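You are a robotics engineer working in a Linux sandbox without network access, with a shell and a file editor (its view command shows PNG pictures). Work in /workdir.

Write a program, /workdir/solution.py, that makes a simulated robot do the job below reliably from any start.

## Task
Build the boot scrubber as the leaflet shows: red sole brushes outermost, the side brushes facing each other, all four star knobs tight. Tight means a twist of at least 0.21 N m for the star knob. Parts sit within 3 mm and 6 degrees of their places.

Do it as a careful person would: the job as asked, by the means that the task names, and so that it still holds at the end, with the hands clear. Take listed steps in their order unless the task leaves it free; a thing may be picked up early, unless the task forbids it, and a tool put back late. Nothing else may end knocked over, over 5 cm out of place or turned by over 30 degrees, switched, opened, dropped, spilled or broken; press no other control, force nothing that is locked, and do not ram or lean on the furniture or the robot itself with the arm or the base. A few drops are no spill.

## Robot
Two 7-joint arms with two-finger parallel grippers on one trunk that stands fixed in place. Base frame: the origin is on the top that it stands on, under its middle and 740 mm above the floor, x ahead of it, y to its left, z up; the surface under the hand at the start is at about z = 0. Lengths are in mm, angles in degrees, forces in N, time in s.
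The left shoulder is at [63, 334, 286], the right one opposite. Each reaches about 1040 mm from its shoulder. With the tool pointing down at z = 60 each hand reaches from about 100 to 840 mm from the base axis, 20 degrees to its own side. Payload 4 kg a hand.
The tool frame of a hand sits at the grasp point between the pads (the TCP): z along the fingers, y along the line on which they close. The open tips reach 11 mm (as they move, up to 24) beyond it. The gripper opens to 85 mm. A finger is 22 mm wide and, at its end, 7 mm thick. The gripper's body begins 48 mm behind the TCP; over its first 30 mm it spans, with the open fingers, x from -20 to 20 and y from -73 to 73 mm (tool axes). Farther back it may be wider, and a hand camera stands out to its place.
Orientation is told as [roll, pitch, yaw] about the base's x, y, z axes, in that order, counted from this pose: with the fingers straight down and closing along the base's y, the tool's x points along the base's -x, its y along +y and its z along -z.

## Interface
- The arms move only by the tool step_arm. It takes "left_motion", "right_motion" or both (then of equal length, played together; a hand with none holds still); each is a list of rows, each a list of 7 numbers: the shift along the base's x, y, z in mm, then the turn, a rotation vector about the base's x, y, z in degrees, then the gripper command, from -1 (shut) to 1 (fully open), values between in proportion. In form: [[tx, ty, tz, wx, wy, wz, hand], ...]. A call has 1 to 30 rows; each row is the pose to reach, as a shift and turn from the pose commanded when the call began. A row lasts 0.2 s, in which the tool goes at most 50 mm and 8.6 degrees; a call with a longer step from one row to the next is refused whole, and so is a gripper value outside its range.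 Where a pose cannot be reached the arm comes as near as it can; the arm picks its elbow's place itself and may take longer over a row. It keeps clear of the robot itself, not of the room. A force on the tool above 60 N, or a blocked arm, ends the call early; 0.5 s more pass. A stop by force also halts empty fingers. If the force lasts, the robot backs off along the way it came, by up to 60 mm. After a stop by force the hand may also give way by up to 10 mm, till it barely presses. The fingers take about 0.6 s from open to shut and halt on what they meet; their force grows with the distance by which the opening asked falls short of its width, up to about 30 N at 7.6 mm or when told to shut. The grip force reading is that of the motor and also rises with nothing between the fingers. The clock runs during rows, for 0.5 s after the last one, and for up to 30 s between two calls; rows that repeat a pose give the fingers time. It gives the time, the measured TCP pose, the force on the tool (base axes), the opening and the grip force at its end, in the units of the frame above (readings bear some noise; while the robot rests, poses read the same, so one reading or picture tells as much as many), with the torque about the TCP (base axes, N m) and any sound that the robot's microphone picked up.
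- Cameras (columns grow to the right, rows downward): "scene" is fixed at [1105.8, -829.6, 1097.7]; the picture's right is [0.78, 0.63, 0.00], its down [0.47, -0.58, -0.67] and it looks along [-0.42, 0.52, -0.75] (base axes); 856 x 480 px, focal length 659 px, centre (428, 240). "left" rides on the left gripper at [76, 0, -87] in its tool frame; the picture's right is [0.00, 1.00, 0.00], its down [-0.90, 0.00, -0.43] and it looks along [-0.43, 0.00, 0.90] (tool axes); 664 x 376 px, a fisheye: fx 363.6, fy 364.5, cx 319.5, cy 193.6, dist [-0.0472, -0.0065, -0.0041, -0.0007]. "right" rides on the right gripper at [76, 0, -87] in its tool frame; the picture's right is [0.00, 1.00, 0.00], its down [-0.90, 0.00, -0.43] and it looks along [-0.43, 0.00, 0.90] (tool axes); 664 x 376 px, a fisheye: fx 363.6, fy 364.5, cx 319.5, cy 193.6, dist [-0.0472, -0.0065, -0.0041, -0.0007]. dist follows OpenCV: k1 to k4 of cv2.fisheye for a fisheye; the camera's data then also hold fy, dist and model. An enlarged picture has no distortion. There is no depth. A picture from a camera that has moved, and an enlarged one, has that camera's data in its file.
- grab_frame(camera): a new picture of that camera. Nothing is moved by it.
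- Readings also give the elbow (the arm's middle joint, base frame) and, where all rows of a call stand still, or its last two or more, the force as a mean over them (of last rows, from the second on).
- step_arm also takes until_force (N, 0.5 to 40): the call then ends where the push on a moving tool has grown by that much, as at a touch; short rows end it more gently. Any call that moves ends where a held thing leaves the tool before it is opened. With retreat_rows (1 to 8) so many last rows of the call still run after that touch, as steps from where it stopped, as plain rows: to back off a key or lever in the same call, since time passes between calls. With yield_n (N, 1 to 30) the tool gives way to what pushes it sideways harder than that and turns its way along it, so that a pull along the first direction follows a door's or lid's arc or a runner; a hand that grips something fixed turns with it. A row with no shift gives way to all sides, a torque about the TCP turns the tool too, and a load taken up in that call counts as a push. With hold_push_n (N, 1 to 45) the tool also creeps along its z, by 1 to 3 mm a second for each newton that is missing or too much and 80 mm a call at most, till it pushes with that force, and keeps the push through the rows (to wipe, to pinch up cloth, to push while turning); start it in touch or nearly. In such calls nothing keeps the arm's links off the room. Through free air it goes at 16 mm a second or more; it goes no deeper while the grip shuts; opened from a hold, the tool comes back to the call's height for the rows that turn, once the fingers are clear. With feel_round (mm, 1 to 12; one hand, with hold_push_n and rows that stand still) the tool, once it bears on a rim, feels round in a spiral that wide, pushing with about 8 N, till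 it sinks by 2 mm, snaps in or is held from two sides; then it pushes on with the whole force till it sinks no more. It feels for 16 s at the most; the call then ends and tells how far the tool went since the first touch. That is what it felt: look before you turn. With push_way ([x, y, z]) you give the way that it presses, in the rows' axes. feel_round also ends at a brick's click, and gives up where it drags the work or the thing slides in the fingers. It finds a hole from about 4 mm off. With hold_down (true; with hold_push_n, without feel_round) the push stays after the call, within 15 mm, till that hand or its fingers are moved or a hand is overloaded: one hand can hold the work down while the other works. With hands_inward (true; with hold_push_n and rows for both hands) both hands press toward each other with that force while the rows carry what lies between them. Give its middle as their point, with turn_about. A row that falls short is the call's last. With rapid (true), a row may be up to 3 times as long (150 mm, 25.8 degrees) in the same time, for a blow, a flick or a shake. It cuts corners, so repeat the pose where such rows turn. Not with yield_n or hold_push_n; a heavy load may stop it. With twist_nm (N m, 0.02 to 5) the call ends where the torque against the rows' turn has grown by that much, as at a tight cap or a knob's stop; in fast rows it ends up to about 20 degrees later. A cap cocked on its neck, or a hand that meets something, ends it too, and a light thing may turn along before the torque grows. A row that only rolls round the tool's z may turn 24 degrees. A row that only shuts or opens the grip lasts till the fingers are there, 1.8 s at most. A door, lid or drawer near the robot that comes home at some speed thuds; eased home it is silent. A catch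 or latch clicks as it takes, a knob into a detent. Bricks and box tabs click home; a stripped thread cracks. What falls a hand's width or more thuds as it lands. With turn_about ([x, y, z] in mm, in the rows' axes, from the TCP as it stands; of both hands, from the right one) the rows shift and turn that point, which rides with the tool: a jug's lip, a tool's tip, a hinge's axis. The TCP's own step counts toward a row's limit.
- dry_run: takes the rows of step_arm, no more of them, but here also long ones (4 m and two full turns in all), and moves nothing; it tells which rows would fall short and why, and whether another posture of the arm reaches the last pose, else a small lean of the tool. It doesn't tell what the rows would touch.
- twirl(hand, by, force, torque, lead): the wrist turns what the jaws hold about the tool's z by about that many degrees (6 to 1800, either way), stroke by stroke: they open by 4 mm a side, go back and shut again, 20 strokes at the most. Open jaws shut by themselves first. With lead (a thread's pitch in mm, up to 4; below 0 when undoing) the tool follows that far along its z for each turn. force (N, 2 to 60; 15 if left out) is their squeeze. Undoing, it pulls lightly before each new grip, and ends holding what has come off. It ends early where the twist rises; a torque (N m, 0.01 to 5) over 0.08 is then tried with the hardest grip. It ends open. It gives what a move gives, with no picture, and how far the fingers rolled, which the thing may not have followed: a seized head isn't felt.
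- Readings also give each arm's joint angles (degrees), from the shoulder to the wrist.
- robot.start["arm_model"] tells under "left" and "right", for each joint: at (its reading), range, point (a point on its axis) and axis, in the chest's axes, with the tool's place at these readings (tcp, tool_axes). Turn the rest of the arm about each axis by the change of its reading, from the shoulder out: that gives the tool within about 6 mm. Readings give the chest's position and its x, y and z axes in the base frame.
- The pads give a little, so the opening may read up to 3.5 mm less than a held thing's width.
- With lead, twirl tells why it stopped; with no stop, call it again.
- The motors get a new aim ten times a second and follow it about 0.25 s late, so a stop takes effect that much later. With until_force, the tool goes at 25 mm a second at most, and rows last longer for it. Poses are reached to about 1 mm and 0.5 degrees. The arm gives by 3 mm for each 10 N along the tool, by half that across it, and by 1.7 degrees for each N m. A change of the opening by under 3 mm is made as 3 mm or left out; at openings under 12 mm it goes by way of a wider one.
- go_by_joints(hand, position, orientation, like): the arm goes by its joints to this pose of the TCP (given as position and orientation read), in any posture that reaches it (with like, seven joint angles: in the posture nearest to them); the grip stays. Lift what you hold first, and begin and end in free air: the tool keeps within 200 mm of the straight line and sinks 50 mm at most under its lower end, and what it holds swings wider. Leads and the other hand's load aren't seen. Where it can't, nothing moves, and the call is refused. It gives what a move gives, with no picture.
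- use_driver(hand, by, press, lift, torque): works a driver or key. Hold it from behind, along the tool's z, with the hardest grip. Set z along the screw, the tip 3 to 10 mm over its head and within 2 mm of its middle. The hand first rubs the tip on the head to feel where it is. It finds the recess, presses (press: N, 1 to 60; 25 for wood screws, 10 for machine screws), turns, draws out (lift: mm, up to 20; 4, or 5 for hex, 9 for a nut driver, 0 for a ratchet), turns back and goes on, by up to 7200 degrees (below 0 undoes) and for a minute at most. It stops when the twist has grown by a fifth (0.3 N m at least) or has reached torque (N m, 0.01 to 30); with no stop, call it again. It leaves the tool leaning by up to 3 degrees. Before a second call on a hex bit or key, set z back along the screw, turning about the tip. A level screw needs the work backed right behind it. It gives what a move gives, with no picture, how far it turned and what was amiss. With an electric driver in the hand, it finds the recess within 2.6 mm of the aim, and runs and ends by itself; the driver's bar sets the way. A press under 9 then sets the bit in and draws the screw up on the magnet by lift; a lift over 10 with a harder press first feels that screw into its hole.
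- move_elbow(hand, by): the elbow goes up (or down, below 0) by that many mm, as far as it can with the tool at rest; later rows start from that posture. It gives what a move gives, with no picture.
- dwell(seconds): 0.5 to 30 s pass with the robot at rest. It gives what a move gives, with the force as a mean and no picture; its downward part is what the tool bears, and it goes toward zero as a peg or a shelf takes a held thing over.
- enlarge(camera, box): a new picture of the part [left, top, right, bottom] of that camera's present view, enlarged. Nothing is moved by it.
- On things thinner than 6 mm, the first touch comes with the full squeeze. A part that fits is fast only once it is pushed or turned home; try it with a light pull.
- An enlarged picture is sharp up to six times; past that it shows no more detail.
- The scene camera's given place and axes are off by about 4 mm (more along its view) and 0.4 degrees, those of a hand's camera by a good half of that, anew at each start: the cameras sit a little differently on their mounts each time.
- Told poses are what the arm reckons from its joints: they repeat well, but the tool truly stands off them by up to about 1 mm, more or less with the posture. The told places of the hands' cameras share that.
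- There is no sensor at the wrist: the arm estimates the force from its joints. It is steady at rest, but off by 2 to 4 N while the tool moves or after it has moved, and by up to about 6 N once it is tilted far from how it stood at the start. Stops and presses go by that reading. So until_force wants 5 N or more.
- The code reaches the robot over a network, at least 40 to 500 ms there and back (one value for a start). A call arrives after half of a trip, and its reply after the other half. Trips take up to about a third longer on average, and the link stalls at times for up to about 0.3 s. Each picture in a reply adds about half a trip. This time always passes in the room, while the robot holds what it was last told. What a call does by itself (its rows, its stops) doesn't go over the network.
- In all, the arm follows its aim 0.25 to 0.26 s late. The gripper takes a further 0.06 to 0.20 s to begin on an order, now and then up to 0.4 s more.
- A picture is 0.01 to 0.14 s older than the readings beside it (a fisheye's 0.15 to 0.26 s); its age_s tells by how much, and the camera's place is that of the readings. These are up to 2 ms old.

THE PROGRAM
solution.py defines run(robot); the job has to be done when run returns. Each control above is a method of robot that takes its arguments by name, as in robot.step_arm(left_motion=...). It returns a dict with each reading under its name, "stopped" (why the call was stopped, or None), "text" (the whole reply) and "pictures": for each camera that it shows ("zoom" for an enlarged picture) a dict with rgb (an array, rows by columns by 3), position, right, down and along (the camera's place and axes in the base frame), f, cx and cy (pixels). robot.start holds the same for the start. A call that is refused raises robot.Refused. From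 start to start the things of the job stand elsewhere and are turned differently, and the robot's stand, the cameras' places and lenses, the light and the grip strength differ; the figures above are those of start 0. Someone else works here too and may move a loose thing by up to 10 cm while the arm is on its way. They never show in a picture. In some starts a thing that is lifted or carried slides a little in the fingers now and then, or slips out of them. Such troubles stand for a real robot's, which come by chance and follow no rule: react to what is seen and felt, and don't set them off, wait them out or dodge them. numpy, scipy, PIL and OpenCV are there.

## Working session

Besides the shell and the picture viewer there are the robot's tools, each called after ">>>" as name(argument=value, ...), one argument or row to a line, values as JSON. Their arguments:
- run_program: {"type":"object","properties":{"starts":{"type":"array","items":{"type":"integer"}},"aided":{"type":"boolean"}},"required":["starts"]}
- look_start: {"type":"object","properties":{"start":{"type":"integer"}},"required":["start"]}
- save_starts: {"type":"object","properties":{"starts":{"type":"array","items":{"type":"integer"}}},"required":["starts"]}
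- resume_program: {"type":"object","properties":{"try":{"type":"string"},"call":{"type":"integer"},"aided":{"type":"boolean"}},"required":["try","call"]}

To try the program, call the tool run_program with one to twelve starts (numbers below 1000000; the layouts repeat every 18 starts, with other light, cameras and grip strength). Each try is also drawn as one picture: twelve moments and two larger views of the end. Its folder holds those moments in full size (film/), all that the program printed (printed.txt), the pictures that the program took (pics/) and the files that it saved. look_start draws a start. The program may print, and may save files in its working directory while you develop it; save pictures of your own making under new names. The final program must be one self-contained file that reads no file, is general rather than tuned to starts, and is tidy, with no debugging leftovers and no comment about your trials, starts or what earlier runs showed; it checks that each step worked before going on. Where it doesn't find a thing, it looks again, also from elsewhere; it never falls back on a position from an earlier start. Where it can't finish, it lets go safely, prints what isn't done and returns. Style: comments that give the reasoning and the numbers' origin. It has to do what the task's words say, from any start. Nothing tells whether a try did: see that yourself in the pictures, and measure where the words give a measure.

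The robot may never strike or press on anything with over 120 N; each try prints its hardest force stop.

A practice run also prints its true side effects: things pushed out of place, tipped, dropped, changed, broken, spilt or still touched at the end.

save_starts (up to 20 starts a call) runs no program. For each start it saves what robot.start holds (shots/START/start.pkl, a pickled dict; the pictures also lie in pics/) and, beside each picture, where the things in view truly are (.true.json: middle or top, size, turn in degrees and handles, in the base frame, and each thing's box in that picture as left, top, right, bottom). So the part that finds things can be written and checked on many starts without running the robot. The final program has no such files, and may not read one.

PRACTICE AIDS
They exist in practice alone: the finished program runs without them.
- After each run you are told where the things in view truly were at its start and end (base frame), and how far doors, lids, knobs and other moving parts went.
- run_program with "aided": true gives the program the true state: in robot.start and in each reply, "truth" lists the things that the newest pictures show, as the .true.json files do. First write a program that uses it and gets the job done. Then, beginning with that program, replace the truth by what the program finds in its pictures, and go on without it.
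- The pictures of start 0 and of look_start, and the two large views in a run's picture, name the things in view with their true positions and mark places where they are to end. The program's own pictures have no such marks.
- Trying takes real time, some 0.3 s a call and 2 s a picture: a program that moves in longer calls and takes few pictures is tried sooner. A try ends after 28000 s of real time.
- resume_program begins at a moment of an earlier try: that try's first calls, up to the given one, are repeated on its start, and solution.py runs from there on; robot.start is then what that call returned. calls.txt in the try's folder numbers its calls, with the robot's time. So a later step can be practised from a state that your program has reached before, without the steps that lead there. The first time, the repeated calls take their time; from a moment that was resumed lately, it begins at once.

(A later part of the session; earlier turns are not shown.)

```bash
cd /workdir && cat src/a_model.py
```

```text
"""Builds the boot scrubber in the order of its leaflet.

Steps: four sole brushes on the pins (red outermost), two scrapers in their slots, then on the
studs two clamp bars, four sleeves, two side brushes (bristles inward) and four star knobs.

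Every part goes through the same round: find it, measure it from close by, take it, measure how
it lies in the fingers, measure the plate, lower it by feel, let go, and look whether it sits.
The fits leave about 1.5 mm, so each hand camera is first calibrated on the plate. After a step
that didn't work, the hands are freed, all is looked at afresh, and the step is done again.

Units: mm, degrees, N. A pose is a 4 x 4 matrix. A part's own frame has its origin in the middle
of its underside, x along its length and z up.
"""
import re
from collections import defaultdict
from copy import copy
from dataclasses import dataclass, replace
from functools import lru_cache
from itertools import chain, cycle, islice, product

import cv2
import numpy as np
from scipy.spatial.transform import Rotation


class Trouble(Exception):
    """A step didn't work; the message says what was seen or felt."""


# ---------------------------------------------------------------------------------- poses

def pose(x=0.0, y=0.0, z=0.0, yaw=0.0, pitch=0.0, roll=0.0):
    T = np.eye(4)
    T[:3, :3] = Rotation.from_euler('xyz', [roll, pitch, yaw], degrees=True).as_matrix()
    T[:3, 3] = x, y, z
    return T


def motion(step):
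    """The pose for a shift (3 numbers) and a rotation vector (3 numbers)."""
    T = np.eye(4)
    T[:3, :3] = Rotation.from_rotvec(step[3:6], degrees=True).as_matrix()
    T[:3, 3] = step[:3]
    return T


def steps_of(T):
    """The inverse of motion()."""
    return np.r_[T[:3, 3], Rotation.from_matrix(T[:3, :3]).as_rotvec(degrees=True)]


def inv(T):
    return np.linalg.inv(T)


def apply(T, points):
    return np.asarray(points, float) @ T[:3, :3].T + T[:3, 3]


def raised(T, dz):
    return pose(z=dz) @ T


def heading(T):
    """The turn about the vertical, read from the y axis, which a lean leaves level."""
    return np.degrees(np.arctan2(-T[0, 1], T[1, 1])) % 360


def wrapped(angle, period=360):
    return (angle + period / 2) % period - period / 2


def slant(T):
    return np.degrees(np.arccos(min(1.0, abs(T[2, 2]))))


def apart(A, B):
    """The distance between two poses, seen from above."""
    return np.linalg.norm((A - B)[:2, 3])


def box(x, y, z):
    """Its low and its high corner, from a range for each axis; a single number means +-."""
    return np.array([(-r, r) if np.isscalar(r) else sorted(r) for r in (x, y, z)], float).T


def placed(T, boxes, margin=0.0):
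    return [(T, low - margin, high + margin) for low, high in boxes]


def points_in(boxes):
    """Points at most 7 mm apart, so that no stud (8 mm) passes between them."""
    grids = [np.meshgrid(*[np.linspace(a, b, 2 + int((b - a) / 7)) for a, b in corners.T])
             for corners in boxes]
    return np.vstack([np.stack(grid, -1).reshape(-1, 3) for grid in grids])


def room(points, obstacles):
    """The least gap between points and placed boxes. All is approached from above, so the
    space under a box counts as filled."""
    gaps = [np.inf]
    for T, low, high in obstacles:
        local = apply(inv(T), points)
        gaps.append(np.maximum((local - high).max(1), (low - local)[:, :2].max(1)).min())
    return min(gaps)


# ---------------------------------------------------------------------------------- the robot

DOWN = np.diag([-1.0, 1.0, -1.0, 1.0])  # the tool's axes at orientation [0, 0, 0]
LEAN = 25.5  # a hand camera looks this far off the tool's z; leant so, it looks straight down
CAMERA = pose(75.65, 0, -86.9, pitch=-LEAN) @ pose(yaw=90)  # in the tool, as pictures tell it
UPPER_ARM, FOREARM, WRIST = 421.0, 314.0, (0, 0, -309.5)  # from the arm model; WRIST in the tool
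FULL_OPEN = 85.0
CARRY = 162.0


def tool(x, y, z, yaw, lean=0.0):
    """A tool pose. At yaw 180 the camera is on the far side; a lean lifts the camera."""
    return pose(x, y, z, yaw, lean) @ DOWN


def tip_reach(opening):
    """How far the tips pass the TCP: they swing on 57 mm links, from 11 mm (open) to 24 mm."""
    return np.sqrt(57.0 ** 2 - ((opening - 12.4) / 2) ** 2) - 33.0


def finger_boxes(opening):
    """The palm and, on each side, the pad, its backing and the links, as the other hand's
    camera shows them."""
    tip, half = tip_reach(opening), opening / 2
    steps = ((11, 0, 7, 0), (8, 0, 14, 7), (18, -2, 14, 40), (13, 0, 33, 48))
    return [box(20, 40, (-80, -48)), box(20, 73, (-80, -68))] + [
        box(x, (side * (half + inner), side * (half + outer)), (-70, tip - back))
        for side in (-1, 1) for x, inner, outer, back in steps]


@lru_cache
def hand_points(opening):
    """The fingers, and behind them the gripper's body with the camera."""
    return points_in(finger_boxes(opening) + [box((-45, 100), 73, (-80, -78))])


# ---------------------------------------------------------------------------------- the parts
# An edge model has one row for each point: place (3), outward normal (3), sign, weight. Sign 1
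# means brighter inside the outline, -1 darker, 0 either. All sizes were measured in enlarged
# pictures of the parts.

FLOOR = 5.0  # of the trays


def circle(x, y, z, radius, sign, weight=1.0, count=20):
    a = np.arange(count) * 2 * np.pi / count
    return np.array([[x + radius * c, y + radius * s, z, c, s, 0, sign, weight]
                     for c, s in zip(np.cos(a), np.sin(a))])


def line(start, end, z, sign, weight=1.0, spacing=4.0):
    """Points along an edge that has the outside on its right."""
    start, way = np.array(start, float), np.subtract(end, start)
    length = np.linalg.norm(way)
    count = max(2, round(length / spacing))
    return np.array([[*(start + way * (k + 0.5) / count), z, way[1] / length, -way[0] / length, 0,
                      sign, weight] for k in range(count)])


def rectangle(length, width, z, sign, weight=1.0, spacing=4.0, end_spacing=2.0):
    a, b = length / 2, width / 2
    return np.vstack([line((-a, -b), (a, -b), z, sign, weight, spacing),
                      line((a, b), (-a, b), z, sign, weight, spacing),
                      line((a, 1 - b), (a, b - 1), z, sign, weight, end_spacing),
                      line((-a, b - 1), (-a, 1 - b), z, sign, weight, end_spacing)])


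def star(tip, notch, z, sign):
    """The outline of the knob's seven lobes."""
    corners = [(r * np.cos(k * np.pi / 7), r * np.sin(k * np.pi / 7))
               for k, r in enumerate([tip, notch] * 7 + [tip])]
    return np.vstack([line(a, b, z, sign, spacing=2.0) for a, b in zip(corners, corners[1:])])


def bar(length, width, z, hole_x, hole_radius):
    return np.vstack([rectangle(length, width, z, 1),
                      circle(-hole_x, 0, z, hole_radius, -1), circle(hole_x, 0, z, hole_radius, -1)])


@dataclass(eq=False)
class Kind:
    name: str
    edges: np.ndarray
    boxes: list          # its body, then its bristles
    period: float        # it looks the same after this turn; 0 if at any turn
    tips: float          # how far over its underside the finger tips end
    offset: float = 0.0  # the pads take it this far toward the camera's end, to show that end
    rest: float = FLOOR  # height of its underside where it waits
    leans: tuple = (LEAN, 33.0, 15.0, 40.0)  # the others serve where the first is out of reach
    quality: float = 0.7  # this share of its outline must lie on edges

    def __post_init__(self):
        self.low, self.high = np.min(self.boxes, (0, 1)), np.max(self.boxes, (0, 1))
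        self.width = self.high[1] - self.low[1]
        self.top = float(np.median(self.edges[:, 2]))  # height of the face whose edges are measured
        self.round = self.period < 90


RED = Kind('red sole brush', bar(209.7, 27.7, 14, 93, 3.8),
           [box(105, 14, (0, 14)), box(78, 11, (14, 38))], 180, tips=2.5, offset=14)
BLACK = replace(RED, name='black sole brush')
SCRAPER = Kind('scraper bar', rectangle(128.6, 4.2, 44, 1, end_spacing=0.4),
               [box(65, 2.5, (0, 44))], 180, tips=18, offset=5)
FALLEN = Kind('fallen scraper bar', rectangle(128.6, 43, 5, 0), [box(65, 22, (0, 5))], 180,
              tips=1, rest=0)
CLAMP = Kind('clamp bar', bar(225.4, 23.4, 8, 100, 5.1), [box(113, 12, (0, 8))], 180,
             tips=-4, offset=16, rest=13)
SLEEVE = Kind('spacer sleeve', np.vstack([circle(0, 0, 30, 9.9, 0, count=36), circle(0, 0, 30, 4.5, -1)]),
              [box(10, 10, (0, 30))], 0, tips=9, offset=3)
SIDE = Kind('side brush', bar(225.7, 29.7, 36, 100, 4.9),
            [box(113, 15, (0, 36)), box(85, (15, 49), (3, 33))], 360, tips=9, offset=22)
KNOB = Kind('star knob', star(14.9, 12.7, 18, 0), [box(16, 16, (0, 18))], 360 / 7, tips=4,
            leans=(0.0,), quality=0.55)

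# The plate's frame lies on the table, with x along the rows of pins.
PLATE_TOP, PIN_TOP, SLOT_TOP, STUD_TOP, BRISTLE_TOP = 9.0, 19.0, 30.0, 105.0, 47.0
STUDS = [(x, y) for y in (93, -93) for x in (100, -100)]
PINS = [(x, y) for x in (69, 23, -23, -69) for y in (-93, 93)]
PIN_EDGES = np.vstack([circle(x, y, PIN_TOP, 2.2, 1, count=12) for x, y in PINS])
STUD_EDGES = np.vstack([circle(x, y, STUD_TOP, 3.05, 1) for x, y in STUDS])
# Before a side brush's wood a stud's top may be dull or bright, but its chamfer is always darker.
STUB_EDGES = np.vstack([np.vstack([circle(x, y, STUD_TOP, 3.05, 0), circle(x, y, STUD_TOP - 0.8, 3.9, -1)])
                        for x, y in STUDS])
STUD_BOXES = [box((x - 4, x + 4), (y - 4, y + 4), (0, STUD_TOP)) for x, y in STUDS]
PLATE = Kind('plate', rectangle(270, 240, 7.7, -1, spacing=10, end_spacing=10),
             [box(135, 120, (0, PLATE_TOP))] + STUD_BOXES
             + [box((x - 3, x + 3), (y - 3, y + 3), (0, PIN_TOP)) for x, y in PINS]
             + [box((116 * i, 130 * i), (54 * j, 70 * j), (0, SLOT_TOP)) for i in (-1, 1) for j in (-1, 1)],
             180, tips=0)


@dataclass(eq=False)
class Seat:
    kind: Kind
    pose: np.ndarray     # in the plate's frame
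    entry: float         # height of the underside at which it meets its pins, slots or studs
    release: float = 0.0  # the fingers let go this far over the seat


# The leaflet's steps. Each height is the one before plus that part's thickness. The fingers must
# stay over the sole bristles, so clamp bars and sleeves slide the last bit down their studs.
SEATS = (
    [Seat(kind, pose(x, 0, 9, 90), PIN_TOP)
     for kind, x in ((RED, 69), (BLACK, 23), (BLACK, -23), (RED, -69))]
    + [Seat(SCRAPER, pose(x, 0, 9, 90), SLOT_TOP) for x in (123, -123)]
    + [Seat(CLAMP, pose(0, y, 23), STUD_TOP, BRISTLE_TOP + 2 - CLAMP.tips - 23) for y in (-93, 93)]
    + [Seat(SLEEVE, pose(x, y, 31), STUD_TOP, BRISTLE_TOP + 2 - SLEEVE.tips - 31) for x, y in STUDS]
    + [Seat(SIDE, pose(0, y, 61, yaw), STUD_TOP) for y, yaw in ((-93, 0), (93, 180))]
    + [Seat(KNOB, pose(x, y, 97), STUD_TOP) for x, y in STUDS])
```

```bash
cd /workdir && cat src/b_vision.py
```

```text
# ---------------------------------------------------------------------------------- seeing

def told_camera(shot):
    T = np.eye(4)
    T[:3] = np.c_[shot['right'], shot['down'], shot['along'], shot['position']]
    return motion(steps_of(T))  # squares the rounded axes


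class Picture:
    """An undistorted picture with its camera's pose and the boxes that block its view."""

    def __init__(self, shot, correction=np.eye(4), blocks=()):
        self.told = told_camera(shot)
        self.camera = self.told @ correction
        self.f, self.centre = shot['f'], np.array([shot['cx'], shot['cy']]) - 0.5
        self.image = cv2.GaussianBlur(shot['rgb'].astype(np.float32), (0, 0), 0.7)
        self.blocks = list(blocks)

    def behind(self, blocks):
        """The same picture with more that blocks the view."""
        other = copy(self)
        other.blocks = self.blocks + blocks
        return other

    def project(self, points, camera=None):
        q = apply(inv(self.camera if camera is None else camera), points)
        return q[..., :2] / np.maximum(q[..., 2:], 1.0) * self.f + self.centre

    def on_level(self, pixels, z):
        """Where the rays through these pixels meet the height z."""
        flat = (np.asarray(pixels, float) - self.centre) / self.f
        rays = np.c_[flat, np.ones(len(flat))] @ self.camera[:3, :3].T
        return self.camera[:3, 3] + rays * (z - self.camera[2, 3]) / np.minimum(rays[:, 2:], -0.2)

    def sample(self, pixels):
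        pixels = pixels.astype(np.float32)
        return cv2.remap(self.image, pixels[..., 0], pixels[..., 1], cv2.INTER_LINEAR,
                         borderMode=cv2.BORDER_REPLICATE)

    def shows(self, points):
        pixels = self.project(points)
        seen = np.all((pixels > 4) & (pixels < np.array(self.image.shape[1::-1]) - 5), axis=-1)
        for T, low, high in self.blocks:
            eye = apply(inv(T), self.camera[:3, 3])
            way = apply(inv(T), points) - eye + 1e-9
            a, b = (low - eye) / way, (high - eye) / way
            enter, leave = np.minimum(a, b).max(-1), np.maximum(a, b).min(-1)
            seen &= ~((enter < leave) & (enter < 1) & (leave > 0))
        return seen

    def patch(self, T, xs, ys, z):
        """The colours (one row each) on a grid in the frame T, as far as it is in view."""
        grid = np.stack(np.meshgrid(np.linspace(*xs, 40), np.linspace(*ys, 9), [z]), -1)
        points = apply(T, grid[:, :, 0])
        return self.sample(self.project(points))[self.shows(points)]


def edge_hits(picture, T, edges, reach):
    """For each model point in view, the best edge within reach (mm) across the outline.

    Returns the model's rows, the pixels found, the normals in the picture and the weights.
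    """
    points = apply(T, edges[:, :3])
    seen = picture.shows(points)
    edges, points = edges[seen], points[seen]
    if not len(edges):
        return edges, np.zeros((0, 2)), np.zeros((0, 2)), np.zeros(0)
    at = picture.project(points)
    along = picture.project(points + np.cross([0, 0, 1], edges[:, 3:6]) @ T[:3, :3].T) - at
    out = picture.project(points + edges[:, 3:6] @ T[:3, :3].T) - at
    normal = along[:, ::-1] * [1, -1] / np.linalg.norm(along, axis=1)[:, None]
    normal *= np.sign(np.sum(normal * out, 1))[:, None]
    span = max(2.5, reach * np.median(np.linalg.norm(along, axis=1)))
    offsets = np.arange(-np.ceil(span) - 1, np.ceil(span) + 1.1, 0.5)
    profile = picture.sample(at[:, None] + offsets[:, None] * normal[:, None])
    change = profile[:, :-4] - profile[:, 4:]  # inside less outside, 2 pixels apart
    offsets = offsets[2:-2]
    strength = np.linalg.norm(change, axis=2)
    strength[edges[:, 6:7] * change[..., 0] < 0] = 0  # red tells wood and steel from tray and plate
    peak = np.zeros_like(strength, bool)
    peak[:, 1:-1] = (strength[:, 1:-1] >= strength[:, :-2]) & (strength[:, 1:-1] > strength[:, 2:])
    # The root and the window keep a strong edge nearby from outbidding a fair one at the place.
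    k = np.argmax(peak * np.sqrt(strength) * np.exp(-(offsets / span) ** 2), 1)
    k, rows = k.clip(1, len(offsets) - 2), np.arange(len(edges))
    before, best, after = (strength[rows, k + d] for d in (-1, 0, 1))
    shift = offsets[k] + (0.25 * (after - before) / (2 * best - before - after + 1e-6)).clip(-1, 1)
    contrast = best / (profile[rows, k + 2].max(1) + 30)
    weight = edges[:, 7] * peak[rows, k] * np.clip((contrast - 0.04) / 0.08, 0, 1)
    return edges, at + shift[:, None] * normal, normal, weight


def misses(picture, T, hits, camera=None):
    edges, found, normal, _ = hits
    return np.sum((picture.project(apply(T, edges[:, :3]), camera) - found) * normal, 1)


def solve(residuals, x, spread, weight, scale):
    """Gauss-Newton on pixel residuals; those beyond scale fade, and x is held to 0 by spread."""
    for _ in range(4):
        r = residuals(x)
        J = np.array([(residuals(x + 0.01 * unit) - r) / 0.01 for unit in np.eye(len(x))]).T
        w = weight / (1 + (r / scale) ** 2) ** 2
        prior = 1 / np.square(spread)
        x = x - np.linalg.solve(J.T @ (J * w[:, None]) + np.diag(prior), J.T @ (w * r) + prior * x)
    return x


def agreement(picture, T, edges):
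    """The share of the model's points in view that lie on an edge, and the share in view.

    A bar's long sides still match when it is shifted along them, so its ends and holes are
    counted apart, and the lower share holds.
    """
    hits = rows, _, _, weight = edge_hits(picture, T, edges, 0.6)
    ends = np.abs(rows[:, 4]) < 1
    if ends.sum() < 5:
        return 0.0, 0.0
    size = picture.f / np.linalg.norm(T[:3, 3] - picture.camera[:3, 3])  # pixels for each mm
    miss, sign = misses(picture, T, hits), rows[:, 6]
    glare = np.clip(weight @ (miss * sign) / (weight @ sign ** 2 + 1), -1, 1)
    good = weight * (np.abs(miss - glare * sign) < max(0.9, 0.35 * size))
    return min(good.sum() / rows[:, 7].sum(), good[ends].sum() / rows[ends, 7].sum()), \
        len(rows) / len(edges)


def fit(picture, guess, edges, spread, reach=4.0):
    """Moves the model onto the picture's edges; spread tells how sure the guess is, by axis.
    The seventh unknown is the glare, by which all that is bright grows, up to about a pixel."""
    x = np.zeros(7)
    size = picture.f / np.linalg.norm(guess[:3, 3] - picture.camera[:3, 3])
    for span in (reach, 0.6 * reach, 0.3 * reach, 0.8, 0.6):
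        hits = edge_hits(picture, guess @ motion(x), edges, span)
        x = solve(lambda x: misses(picture, guess @ motion(x), hits) + x[6] * hits[0][:, 6], x,
                  (*spread, 0.3), hits[3], max(0.8, 0.7 * span * size))
    return guess @ motion(x)


def best_fit(picture, guesses, edges, spread):
    """The best of the fits from several guesses, with its agreement; the first wins near ties.
    The first guess itself takes part, since a fit may stray to other edges."""
    fits = [fit(picture, guess, edges, spread, 3.0) for guess in guesses] + guesses[:1]
    quality = np.array([agreement(picture, T, edges)[0] for T in fits])
    best = np.argmax(quality + 0.05 * (np.arange(len(fits)) == 0))
    return fits[best], quality[best]


def matches(picture, kind, z, count):
    """Rough poses for a part with its underside at z: where its outline best meets the edges
    of the picture, redrawn as a plan of that height."""
    cell = 1.0 if kind.round else 2.0 if kind is PLATE else 1.5
    h, w = picture.image.shape[:2]
    corners = picture.on_level([(0, 0), (w, 0), (0, h), (w, h)], z + kind.top)[:, :2]
    low = np.maximum(corners.min(0), [100, -800])  # the top within the arms' reach
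    high = np.minimum(corners.max(0), [950, 800])
    xs, ys = (np.arange(a, b, cell) for a, b in zip(low, high))
    plan = np.stack(np.meshgrid(xs, ys, [z + kind.top], indexing='ij'), -1)[:, :, 0]
    image = cv2.GaussianBlur(picture.sample(picture.project(plan)), (0, 0), 0.7)
    slope = (np.gradient(image, axis=0) + 1j * np.gradient(image, axis=1)) \
        / (image.max(2, keepdims=True) + 30) * picture.shows(plan)[..., None]
    signed = slope[..., 0] / np.hypot(np.abs(slope[..., 0]), 0.04)
    unsigned = np.sum(slope ** 2, 2) / (np.sum(np.abs(slope) ** 2, 2) + 0.04 ** 2)
    shape = [cv2.getOptimalDFTSize(n + int(kind.high[0] / cell)) for n in signed.shape]
    spectra = [np.fft.fft2(a.astype(np.complex64), shape) for a in (signed, unsigned)]
    # In a bar's plan its long sides count least: any two parallel lines would match them.
    weight = np.where((np.abs(kind.edges[:, 4]) == 1) & (kind is not PLATE), 0.5, 1.0)
    turn = np.degrees(2.5 * cell / kind.high[0])  # the step that moves its ends by 2.5 cells
    best, best_yaw = np.full(signed.shape, -np.inf), np.zeros(signed.shape)
    for yaw in np.arange(0, min(kind.period, 180) or 1, min(turn, 10)):
        R = pose(yaw=yaw)[:2, :2]
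        i, j = np.round(kind.edges[:, :2] @ R.T / cell).astype(int).T
        normal = (kind.edges[:, 3:5] @ R.T) @ [1, 1j]
        sign, total = kind.edges[:, 6], 0
        for spectrum, values in zip(spectra, (-sign * normal, (sign == 0) * normal ** 2)):
            if np.any(values):
                template = np.zeros(shape, np.complex64)
                np.add.at(template, (i, j), values * weight)
                total = total + spectrum * np.conj(np.fft.fft2(template))
        score = np.fft.ifft2(total).real[:len(xs), :len(ys)]
        best_yaw[score > best] = yaw
        best = np.maximum(best, score)
    found = []
    for _ in range(count):
        i, j = np.unravel_index(np.argmax(best), best.shape)
        found.append(pose(xs[i], ys[j], z, best_yaw[i, j]))
        offset = (plan[..., :2] - [xs[i], ys[j]]) @ found[-1][:2, :2]
        best[(np.abs(offset[..., 0]) < max(15, 0.5 * kind.high[0])) & (np.abs(offset[..., 1]) < 15)] = -np.inf
    return found


def looks_like(picture, kind, T):
    """Whether the colours on a fitted outline are those of the part. Ratios count most, since
    exposure varies. Lamp and camera tint what is grey to 0.8 to 1.45 times as much red as blue,
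    and a knob that mirrors the lamp reaches a brightness of 170."""
    def colour(xs, ys, z=kind.top, statistic=np.median):
        colours = picture.patch(T, xs, ys, z)
        return statistic(colours, 0) + 1 if len(colours) > 20 else np.full(3, np.nan)

    half_x, half_y = (0.5 if kind is KNOB else 0.6) * kind.boxes[0][1, :2]
    r, g, b = colour((-half_x, half_x), (-half_y, half_y))
    if kind is PLATE:
        return g > 0.98 * r and g > 1.08 * b
    if kind in (RED, BLACK):
        r, g, b = colour((-60, 60), (-7, 7), 28, np.mean)
        wood = np.nanmax([colour((80, 87), (-10, 10)), colour((-87, -80), (-10, 10)), [1] * 3], 0)
        is_red = r / g > 1.3 * wood[0] / wood[1]
        return wood[0] > wood[2] and g < 0.6 * wood[1] and is_red == (kind is RED)
    if kind is SIDE:
        return r > 1.15 * b
    if kind is SCRAPER:  # a bright strip on its own, unlike the leaflet's margin
        beside = max(colour((-50, 50), ys)[2] for ys in ((5, 9), (-9, -5)))
        return r < 1.5 * b and not beside > 0.8 * b
    if kind in (CLAMP, FALLEN):
        return 0.75 * b < r < 1.4 * b and g > 100
    grain = colour((-half_x, half_x), (-half_y, half_y), statistic=np.std)[0]  # bristles have much
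    return max(r, g, b) < 195 and 0.6 * b < r < 1.8 * b and (kind is SLEEVE or grain < 9 + 0.04 * r)


def bristles_to_plus_y(picture, T):
    """Turns a side brush's frame so that its bristles, the streaky side, point to +y."""
    def streaks(side):
        points = apply(T, [[[x, side * y, 30] for x in np.arange(-60, 60, 0.5)] for y in (24, 32, 40)])
        change = np.abs(np.diff(picture.sample(picture.project(points))[..., 0]))
        seen = picture.shows(points)[:, 1:]
        return np.median(change[seen]) if seen.sum() > 50 else 0.0
    return T if streaks(1) > streaks(-1) else T @ pose(yaw=180)


def detect(picture, kind, level):
    """The poses of the parts of this kind that lie at about that height, the clearest first."""
    # A long part tells its height by its size, and one with holes or a wide face also its tilt.
    tilt = {SCRAPER: (0.1, 0.1), FALLEN: (10, 5)}.get(kind, (0.1, 3))
    spread = (10, 10, 2, 0.1, 0.1, 10) if kind.round else (10, 10, 8, *tilt, 5)
    found = []
    for guess in matches(picture, kind, level, 10):
        T = fit(picture, guess, kind.edges, spread, 2.0 if kind.round else 4.0)
        quality, share = agreement(picture, T, kind.edges)
        if share > 0.5 and quality > kind.quality and looks_like(picture, kind, T):
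            if kind.round:  # its chamfer makes it look larger in some lights, so the level holds
                top = picture.project(apply(T, [[0, 0, kind.top]]))
                T = pose(*picture.on_level(top, level + kind.top)[0, :2], level, heading(T))
            found.append((quality, bristles_to_plus_y(picture, T) if kind is SIDE else T))
    return distinct([T for _, T in sorted(found, key=lambda pair: -pair[0])])


def distinct(poses):
    """Of poses that must mean the same part, the first."""
    return [T for k, T in enumerate(poses) if all(apart(T, other) > 18 for other in poses[:k])]


def calibrated(views, plate):
    """The error of a camera's mount, and the plate's pose, that explain all these views."""
    def residuals(x):
        return np.concatenate([misses(picture, plate @ pose(*x[6:8], 0, x[8]), hits,
                                      picture.told @ motion(x[:6])) for picture, hits in views])
    weight = np.concatenate([hits[3] for _, hits in views])
    x = np.zeros(9)
    for scale in (30.0, 5.0, 1.0):
        x = solve(residuals, x, (3, 3, 5, 0.4, 0.4, 0.4, 30, 30, 5), weight, scale)
    return motion(x[:6]), plate @ pose(*x[6:8], 0, x[8]), np.median(np.abs(residuals(x)))
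```

```bash
cd /workdir && sed -n 1,430p src/d_job.py
```

```text
# ---------------------------------------------------------------------------------- the job

# How sure a pose is, by axis (see fit).
FLAT = (5, 5, 0.01, 0.01, 0.01, 1)  # a thing that lies at a known height
CALIBRATED = (5, 5, 2, 0.01, 0.01, 1)  # the plate: the camera's height is off by up to 1 mm
UNCALIBRATED = (10, 10, 5, 0.3, 0.3, 2)

MARKS_SEEN, RIM_SEEN = 0.45, 0.7  # the agreement from which they count as found

LEVELS = (0.0, FLOOR, PLATE_TOP, CLAMP.rest, 97.0)  # parts lie flat there; 97 is a side brush's top
HEAPS = (20.0, 33.0, BRISTLE_TOP, 97.0)  # a fallen part may lie on others
PITCH = 1.25  # of the M8 studs
TWIST = 0.35  # N m: well over the 0.21 asked, and under what the pads can hold (over 0.5)
# Where a part doesn't go in: shifts along and across it, and turns that move its ends as much.
NUDGES = [pose(x, y, 0, yaw) for x, y, yaw in (
    (0, 0, 0), (1, 0, 0), (-1, 0, 0), (0, 1, 0), (0, -1, 0), (0, 0, 0.5), (0, 0, -0.5),
    (0, 0, 0), (1.4, 1.4, 0), (-1.4, -1.4, 0), (1.4, -1.4, 0), (-1.4, 1.4, 0))]


@dataclass
class Grasp:
    arm: Arm
    point: np.ndarray  # between the lowest corners of the finger tips
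    yaw: float
    lean: float
    width: float
    opening: float = FULL_OPEN

    @property
    def pose(self):
        tips = tool(*self.point, self.yaw, self.lean)  # a finger is 22 mm wide
        return raised(tips, 11 * np.sin(np.radians(self.lean))) @ pose(z=-tip_reach(self.width))

    def room(self, obstacles):
        return room(apply(self.pose, hand_points(self.opening)), obstacles)


def grasp_of(arm, kind, T, yaw, lean):
    """How a part lying at T is taken for mounting."""
    point = apply(T, [0, (kind.low[1] + kind.high[1]) / 2, kind.tips]) - kind.offset * pose(yaw=yaw)[:3, 0]
    point[2] = max(point[2], min(T[2, 3], FLOOR) + 1.5)
    return Grasp(arm, point, yaw, lean, kind.width, kind.width + 14)


def shallow_grasps(arm, kind, T, yaw):
    """Holds anywhere along a part by the bare last 6 mm of the pads, which need the least room."""
    for x in np.arange(kind.low[0] + 8, kind.high[0] - 7, 8):
        for z in {high[2] - 6 for _, high in kind.boxes}:
            between_pads = [b for b in kind.boxes if abs(x) < b[1, 0] + 11 and z < b[1, 2]]
            if between_pads and all(abs(abs(x) - b[1, 0] - 4) > 7 for b in between_pads):
                low, high = np.min(between_pads, (0, 1))[1], np.max(between_pads, (0, 1))[1]
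                yield Grasp(arm, apply(T, [x, (low + high) / 2, z]), yaw, 0, high - low, high - low + 5)


def turns_of(kind, T):
    """Guesses for a fit: a knob's lobes may point anywhere."""
    return [T @ pose(yaw=turn) for turn in (range(0, 51, 10) if kind is KNOB else [0])]


def around(T):
    """Guesses for a fit: two arms' views of one thing may lie 2.5 mm apart."""
    return [T @ pose(x, y) for x, y in ((0, 0), (1.5, 0), (-1.5, 0), (0, 1.5), (0, -1.5))]


def lies_flat(T):
    return slant(T) < 0.2 and np.isclose(T[2, 3], LEVELS, atol=0.1).any()


@dataclass
class Load:
    """A part in the fingers."""
    arm: Arm
    kind: Kind
    origin: np.ndarray  # where it was taken
    first: np.ndarray   # its pose in the tool as it was taken
    held: np.ndarray    # its pose in the tool as last seen

    @property
    def pose(self):
        return self.arm.pose @ self.held


class Job:
    def __init__(self, robot):
        self.robot = robot
        self.arms = [Arm(robot, name) for name in ('right', 'left')]
        self.plate = None
        self.done = []   # the seats that are filled
        self.seen = defaultdict(list)  # loose parts by their kind, as last seen
        self.load = None
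        self.berth = None  # where the part in work lay flat
        self.vacated = []  # where brushes lay on a floor
        self.nudges = cycle(NUDGES)

    # ------------------------------------------------------------------------------ looking

    def built(self, margin=0.0, plate=None):
        """The boxes of the parts that are mounted."""
        plate = self.plate if plate is None else plate
        return [b for seat in self.done for b in placed(plate @ seat.pose, seat.kind.boxes, margin)]

    def obstacles(self):
        loose = [b for kind, poses in self.seen.items() for T in poses for b in placed(T, kind.boxes)]
        return [] if self.plate is None else placed(self.plate, PLATE.boxes) + self.built() + loose

    def arms_by_distance(self, point):
        return sorted(self.arms, key=lambda arm: np.linalg.norm(arm.shoulder[:2] - point[:2]))

    def make_way(self, arm):
        for other in self.arms:
            if other is not arm and not (self.load and self.load.arm is other):
                other.park()

    def look_at(self, arm, point, distance, like):
        goal = arm.aimed_at(point, distance, like)
        while room(apply(goal, hand_points(FULL_OPEN)), self.obstacles()) < 10:
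            goal = raised(goal, 10)
        self.make_way(arm)
        arm.travel(goal, rest=2)
        return arm.look()

    def look_down(self, point, distance, lean=LEAN):
        """With the nearer arm, its wrist on its own side, where it reaches farthest."""
        arm = self.arms_by_distance(point)[0]
        arm.set_opening(FULL_OPEN)
        return self.look_at(arm, point, distance, tool(0, 0, 0, 180 - 90 * arm.side, lean))

    # ------------------------------------------------------------------------------ the plate

    def count(self, kind):
        return sum(seat.kind is kind for seat in self.done)

    def marks(self):
        """The tops of the pins and studs that no part covers yet."""
        if self.count(SIDE) == 2:
            return STUB_EDGES[self.count(KNOB) * len(STUB_EDGES) // 4:]
        return np.vstack([STUD_EDGES, PIN_EDGES[len(self.done) * len(PIN_EDGES) // 4:]])

    def fit_plate(self, picture, guess, spread, far=False):
        """Fits the marks, which are exact, with a little help from the rim, which is found from
        farther off. Returns the pose and how well the marks and the rim agree with it."""
        picture = picture.behind(self.built(-1.0, guess))
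        if far:
            guess = fit(picture, guess, PLATE.edges, spread, 8.0)
        guesses = around(pose(*guess[:2, 3], 0, heading(guess)))
        edges = np.vstack([self.marks(), PLATE.edges * [1, 1, 1, 1, 1, 1, 1, 0.2]])
        T, _ = best_fit(picture, guesses, edges, spread)
        if agreement(picture, T, self.marks())[0] < MARKS_SEEN:
            T = fit(picture, guesses[0], PLATE.edges, spread)
        rim, share = agreement(picture, T, PLATE.edges)
        return T, agreement(picture, T, self.marks())[0], rim * (share > 0.15)

    def look_at_plate(self, spot):
        """From over its middle, the side brushes would hide two of its edges."""
        return self.look_down(spot - [0, 110 if self.count(SIDE) else 0, 0], 380)

    def find_plate(self):
        scene = Picture(self.robot.grab_frame(camera='scene')['pictures']['scene'])
        spots = [T[:3, 3] for T in matches(scene, PLATE, 0.0, 3) if looks_like(scene, PLATE, T)]
        if self.plate is not None:
            spots.insert(0, self.plate[:3, 3])
        for spot in spots + [np.array([x, y, 0.0]) for y in (0, -200, 200) for x in (550, 400, 700)]:
            picture = self.look_at_plate(spot)
            for T in matches(picture, PLATE, 0.0, 3):
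                T = pose(*T[:2, 3], 0, wrapped(heading(T), 180))
                T, marks, rim = self.fit_plate(picture, T, CALIBRATED if self.done else UNCALIBRATED, True)
                if rim > (0.4 if marks > MARKS_SEEN else RIM_SEEN) and picture.shows(T[:3, 3]):
                    self.plate = pose(*T[:2, 3], 0, heading(T))
                    return
        raise Trouble("the plate isn't to be seen")

    def calibrate(self, arm):
        """Views from three sides and at two leans tell the mount's shift and tilt from the plate's
        place; views from beside each other tell its roll from the plate's turn. Returns whether
        they agree, to about half a millimetre."""
        views, own = [], 180 - 90 * arm.side
        for yaw, lean, aside in ((own, 5, 0), (own, LEAN, 110), (own, LEAN, -110), (180, LEAN, 100),
                                 (180, LEAN, -100), (180, 0, 0), (360 - own, 0, 0)):
            point = apply(pose(*self.plate[:2, 3], 50, yaw), [0, aside, 0])
            picture = self.look_at(arm, point, 280, tool(0, 0, 0, yaw, lean))
            T, marks, _ = self.fit_plate(picture, self.plate, UNCALIBRATED, True)
            if marks > MARKS_SEEN:
                views.append((picture, edge_hits(picture, T, self.marks(), 0.6)))
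                arm.correction, self.plate, miss = calibrated(views, self.plate)
        if len(views) >= 5 and miss < 0.9:
            return True
        arm.correction = np.eye(4)
        return False

    def measure_plate(self, picture):
        """Whether the plate is still about in its place. Where the light or a knob hides the
        marks, the rim tells."""
        T, marks, rim = self.fit_plate(picture, self.plate, CALIBRATED)
        if marks > MARKS_SEEN or rim > RIM_SEEN:
            self.plate = T
        return self.plate is T

    # ------------------------------------------------------------------------------ loose parts

    def loose(self, picture, kind, level):
        """What is built hides itself and all behind it from the search. Seen aslant, a mounted
        sleeve still peeps out of that cover, and any knob on a stud may be fast on it."""
        taken = [self.plate @ seat.pose for seat in SEATS
                 if seat.kind is kind and (kind is KNOB or kind is SLEEVE and seat in self.done)]
        return [T for T in detect(picture.behind(self.built(2.0)), kind, level)
                if all(apart(T, place) > 18 for place in taken)]

    def heaped(self, picture, kind):
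        """Parts that lie on others. A scraper can't stand there."""
        return [T for level in HEAPS if kind is not SCRAPER
                for T in self.loose(picture, kind, level) if T[2, 3] > kind.rest + 5]

    def strays(self, picture, kind):
        """Parts within half their length of the plate: they have fallen and may block a seat."""
        found = distinct(self.loose(picture, kind, PLATE_TOP) + self.heaped(picture, kind))
        return [T for T in found if room([T[:3, 3]], placed(self.plate, PLATE.boxes)) < kind.high[0]]

    def search(self, kind):
        """Yields rough poses of loose parts: those seen before, then those of a new look round."""
        spots = [(0, -340), (0, 340), (0, 0), (0, -480), (0, 480), (-150, -300), (-150, 300)]
        while True:
            while self.seen[kind]:
                yield self.seen[kind].pop(0)
            if not spots:
                return
            picture = self.look_down(apply(self.plate, [*spots.pop(0), 0]), 420)
            for other in {kind} | {seat.kind for seat in SEATS if seat not in self.done}:
                self.seen[other] = distinct(self.loose(picture, other, other.rest) + self.seen[other])
            # One that lies on others goes first.
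            self.seen[kind] = distinct(self.seen[kind][::-1] + self.heaped(picture, kind))[::-1]

    def inspect(self, kind, rough):
        """Measures the part from close by. Returns None if it isn't there any more."""
        picture = self.look_down(apply(rough, [0, 0, kind.top]), 170 if kind.round else 230)
        z = rough[2, 3]
        for level in (z, kind.rest, z - 6, z + 6):  # seen from afar, its height is unsure
            found = sorted(self.loose(picture, kind, level), key=lambda T: apart(T, rough))
            there = bool(found) and apart(found[0], rough) < 15
            if there:
                break
        self.seen[kind] = distinct(found + self.seen[kind])[int(there):]
        if not there:
            return None
        T = found[0]
        for small in (SLEEVE, KNOB):  # what seemed one from afar, but lies within this part, is none
            self.seen[small] = [P for P in self.seen[small] if room([P[:3, 3]], placed(T, kind.boxes)) > 8]
        level = min(LEVELS, key=lambda z: abs(z - T[2, 3]) - 2 * (z == kind.rest))
        if abs(T[2, 3] - level) > 3.5 or slant(T) > 2:
            return T
        return fit(picture, pose(*T[:2, 3], level, heading(T)), kind.edges, FLAT, 2.0)

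    def measured(self, kind):
        """Yields exact poses of loose parts."""
        for rough in islice(self.search(kind), 12):
            T = self.inspect(kind, rough)
            if T is not None:
                yield T

    def tool_at(self, arm, place, kind, held, spare=-3.0):
        """The tool pose that brings the held part to this place, or None if out of reach."""
        T = place @ inv(held)
        turns = [180 + arm.bearing(place) - heading(T)] if kind.round else np.arange(0, 360, kind.period)
        poses = sorted((place @ pose(yaw=turn) @ inv(held) for turn in turns),
                       key=lambda T: abs(heading(T) - 180 + 45 * arm.side))
        return next((T for T in poses if arm.reaches(T, spare)), None)

    def yaws(self, arm, kind, T):
        """The headings of the hand that suit a part, best first."""
        axes = [heading(T)]
        if kind.round:  # they stand in rows along the plate, with the tray's rim close beside them
            axes = heading(self.plate) + np.array([90, 45, 135, 0])
        yaws = [yaw for axis in axes for yaw in
                sorted([axis % 360, (axis + 180) % 360], key=lambda yaw: abs(yaw - 180 + 90 * arm.side))]
        if kind is KNOB:  # one pad on a lobe and the other on two, so that it doesn't turn in them
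            yaws = [yaw + wrapped(heading(T) - 90 - yaw, kind.period / 2) for yaw in yaws]
        return yaws

    def plan(self, kind, T, place):
        """A grasp with room for the hand that can bring the part from T to the place, or None."""
        obstacles = self.obstacles()
        for arm, spare, lean in product(self.arms_by_distance(T[:3, 3]), (4, 0), kind.leans):
            for yaw in self.yaws(arm, kind, T):
                grasp = grasp_of(arm, kind, T, yaw, lean)
                goal = self.tool_at(arm, place, kind, inv(grasp.pose) @ T, spare)
                if goal is not None and arm.reaches(grasp.pose, spare):
                    for play, needed in ((14, 1.5), (10, 1.5), (6, 0)):
                        grasp.opening = kind.width + play
                        if grasp.room(obstacles) > needed:
                            return grasp
        return None

    def berths(self, kind, near):
        """Free and flat places to put a part down, the nearest first."""
        if not kind.round:
            return [] if self.berth is None else [self.berth]
        # A round part wouldn't find its peg again, but the floor where brushes lay is free. The
        # fingers need 40 mm round it, and the hand above them 90 mm from what is built.
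        spots = [T @ pose(x) for T in self.vacated for x in (0, -40, 40, -80, 80)]
        obstacles, plate = self.obstacles(), placed(self.plate, PLATE.boxes)
        spots = [T for T in spots if room([T[:3, 3]], obstacles) > 40 and room([T[:3, 3]], plate) > 90]
        ledges = [raised(self.plate @ seat.pose, SIDE.top) for seat in self.done if seat.kind is SIDE]
        return sorted(spots, key=lambda T: apart(T, near)) + ledges

    def fetch(self, seat):
        """Finds and takes a part for the seat."""
        kind, place = seat.kind, self.plate @ seat.pose
        for T in chain(self.measured(kind), self.stood_up() if kind is SCRAPER else ()):
            # Only a part that lay flat is sure to sit well in the pads, so another is laid flat
            # first. A round one that the near arm can't bring to its stud is handed on that way.
            berths = self.berths(kind, place)
            direct = [place] if lies_flat(T) or not berths else []
            detours = (berth for berth in berths
                       if not direct or kind.round and self.plan(kind, berth, place))
            for goal in chain(direct, detours):
                grasp = self.plan(kind, T, goal)
                if grasp is not None:
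                    if self.take(kind, T, grasp):
                        if goal is place:
                            return
                        if lies_flat(T):
                            self.watch()
                        self.set_down(goal)
                    break
            else:
                self.pull_clear(kind, T)
        raise Trouble(f'no {kind.name} is to be had')

    def close_on(self, kind, T, grasp):
        """Looks once more from just above, goes down and grips. Returns where the part lies, or
        None if it has been moved."""
        arm = grasp.arm
        self.make_way(arm)
        arm.set_opening(grasp.opening)
        arm.travel(raised(grasp.pose, kind.high[2] + 15), rest=2)
        picture = arm.look()
        now, quality = best_fit(picture, [T], kind.edges, FLAT)
        if quality < 0.6 * kind.quality and lies_flat(T):
            self.seen[kind].insert(0, T)
            return None
        goal = pose(*(now - T)[:2, 3]) @ grasp.pose if lies_flat(T) else grasp.pose
        if arm.feel(goal, 5, 10):
            if arm.pose[2, 3] > goal[2, 3] + 6:
                raise Trouble(f'the fingers met something on the way to the {kind.name}')
            arm.go(raised(arm.aim, 1.5))  # a tip stands on the tray's rim, a rail or a clip
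        arm.grip(0)
        if abs(arm.opening - grasp.width) > 3:
            raise Trouble(f'the fingers shut to {arm.opening:.0f} mm, not on the {kind.name}')
        return now

    def take(self, kind, T, grasp):
        arm, flat = grasp.arm, lies_flat(T)
        T = self.close_on(kind, T, grasp)
        if T is None:
            return False
        # The pads have drawn the part to their middle, but it still stands on its level.
        T, _ = best_fit(arm.look(), turns_of(kind, T), kind.edges, (4, 4, 0.01, 0.01, 0.01, 3))
        self.load = Load(arm, kind, T, inv(arm.pose) @ T, inv(arm.pose) @ T)
        if flat:
            self.berth = T
            if kind in (RED, BLACK, SIDE) and T[2, 3] < FLOOR + 1:
                self.vacated.append(T)
        arm.lift()
        return True

    def pull_clear(self, kind, T):
        """Draws a part that lies too close to another a little aside, so that the fingers fit."""
        obstacles = self.obstacles()
        arm = self.arms_by_distance(T[:3, 3])[0]
        yaw = self.yaws(arm, kind, T)[0]
        grasps = [grasp for grasp in shallow_grasps(arm, kind, T, yaw) if arm.reaches(grasp.pose)]
        if kind.round or not grasps:
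            return

        def worth(shift):  # room counts up to 4 mm, and short ways are better
            moved_to = T @ pose(*shift)
            body = apply(raised(moved_to, 3), points_in(kind.boxes))
            gap = grasp_of(arm, kind, moved_to, yaw, LEAN).room(obstacles)
            return min(gap, room(body, obstacles), 4) - 0.05 * np.linalg.norm(shift)

        shift = max(((x, y) for x in (0, -20, 20) for y in range(-24, 25, 4)), key=worth)
        grasp = max(grasps, key=lambda grasp: min(grasp.room(obstacles), 3)
                    - 0.005 * np.linalg.norm(grasp.point - T[:3, 3]))
        if shift == (0, 0) or grasp.room(obstacles) < 0 or self.close_on(kind, T, grasp) is None:
            return
        way = pose(*T[:3, :3] @ [*shift, 0])
        start = arm.aim
        arm.move(raised(start, 2), raised(way @ start, 2), way @ start, stride=4, until_force=15)
        arm.grip(grasp.opening)
        arm.rise()
        self.seen[kind].insert(0, way @ T)

    def watch(self, picture=None):
        """Measures how the load lies in the fingers; the pads leave it free in their plane only."""
        load = self.load
        arm, kind = load.arm, load.kind
        if abs(arm.opening - kind.width) > 3:
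            raise Trouble(f'the {kind.name} has slipped from the fingers')
        picture = picture or arm.look()
        # The scraper's narrow top tells nothing of its depth, but any slide moves its end.
        blind = kind in (SCRAPER, KNOB)
        depth = 0.01 if blind else 4
        spread = (4, 4 if kind.round else 1, depth, 0.01, 0.01 if kind.round else depth, 3)
        guesses = [raised(load.pose, -drop) for drop in ((0,) if blind else (0, 6, 12))]
        T, quality = best_fit(picture, guesses, kind.edges, spread)
        if quality < 0.6 * kind.quality:
            raise Trouble(f"the {kind.name} isn't to be seen as it was taken")
        load.held = inv(arm.pose) @ T
        slide = steps_of(inv(load.first) @ load.held)
        if np.abs(slide[[0, 1, 2, 4]]).max() > {SCRAPER: 1.2, KNOB: 2.0}.get(kind, 8.0):
            raise Trouble(f'the {kind.name} has slid in the fingers')

    def set_down(self, place):
        """Carries the load high and lowers it by feel, as it may hang lower than known."""
        arm, kind = self.load.arm, self.load.kind
        goal = self.tool_at(arm, place, kind, self.load.held)
        if goal is None:
            goal = place @ inv(self.load.held)
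        arm.travel(raised(goal, 45), CARRY + 25, rest=2)
        arm.feel(raised(goal, -4), 4, 10)
        self.seen[kind].insert(0, place)
        self.berth = None
        self.let_go()

    def let_go(self):
        arm, kind = self.load.arm, self.load.kind
        arm.grip(kind.width + 5)  # next to a mounted sole brush there is room for no more
        self.load = None
        arm.rise()
```

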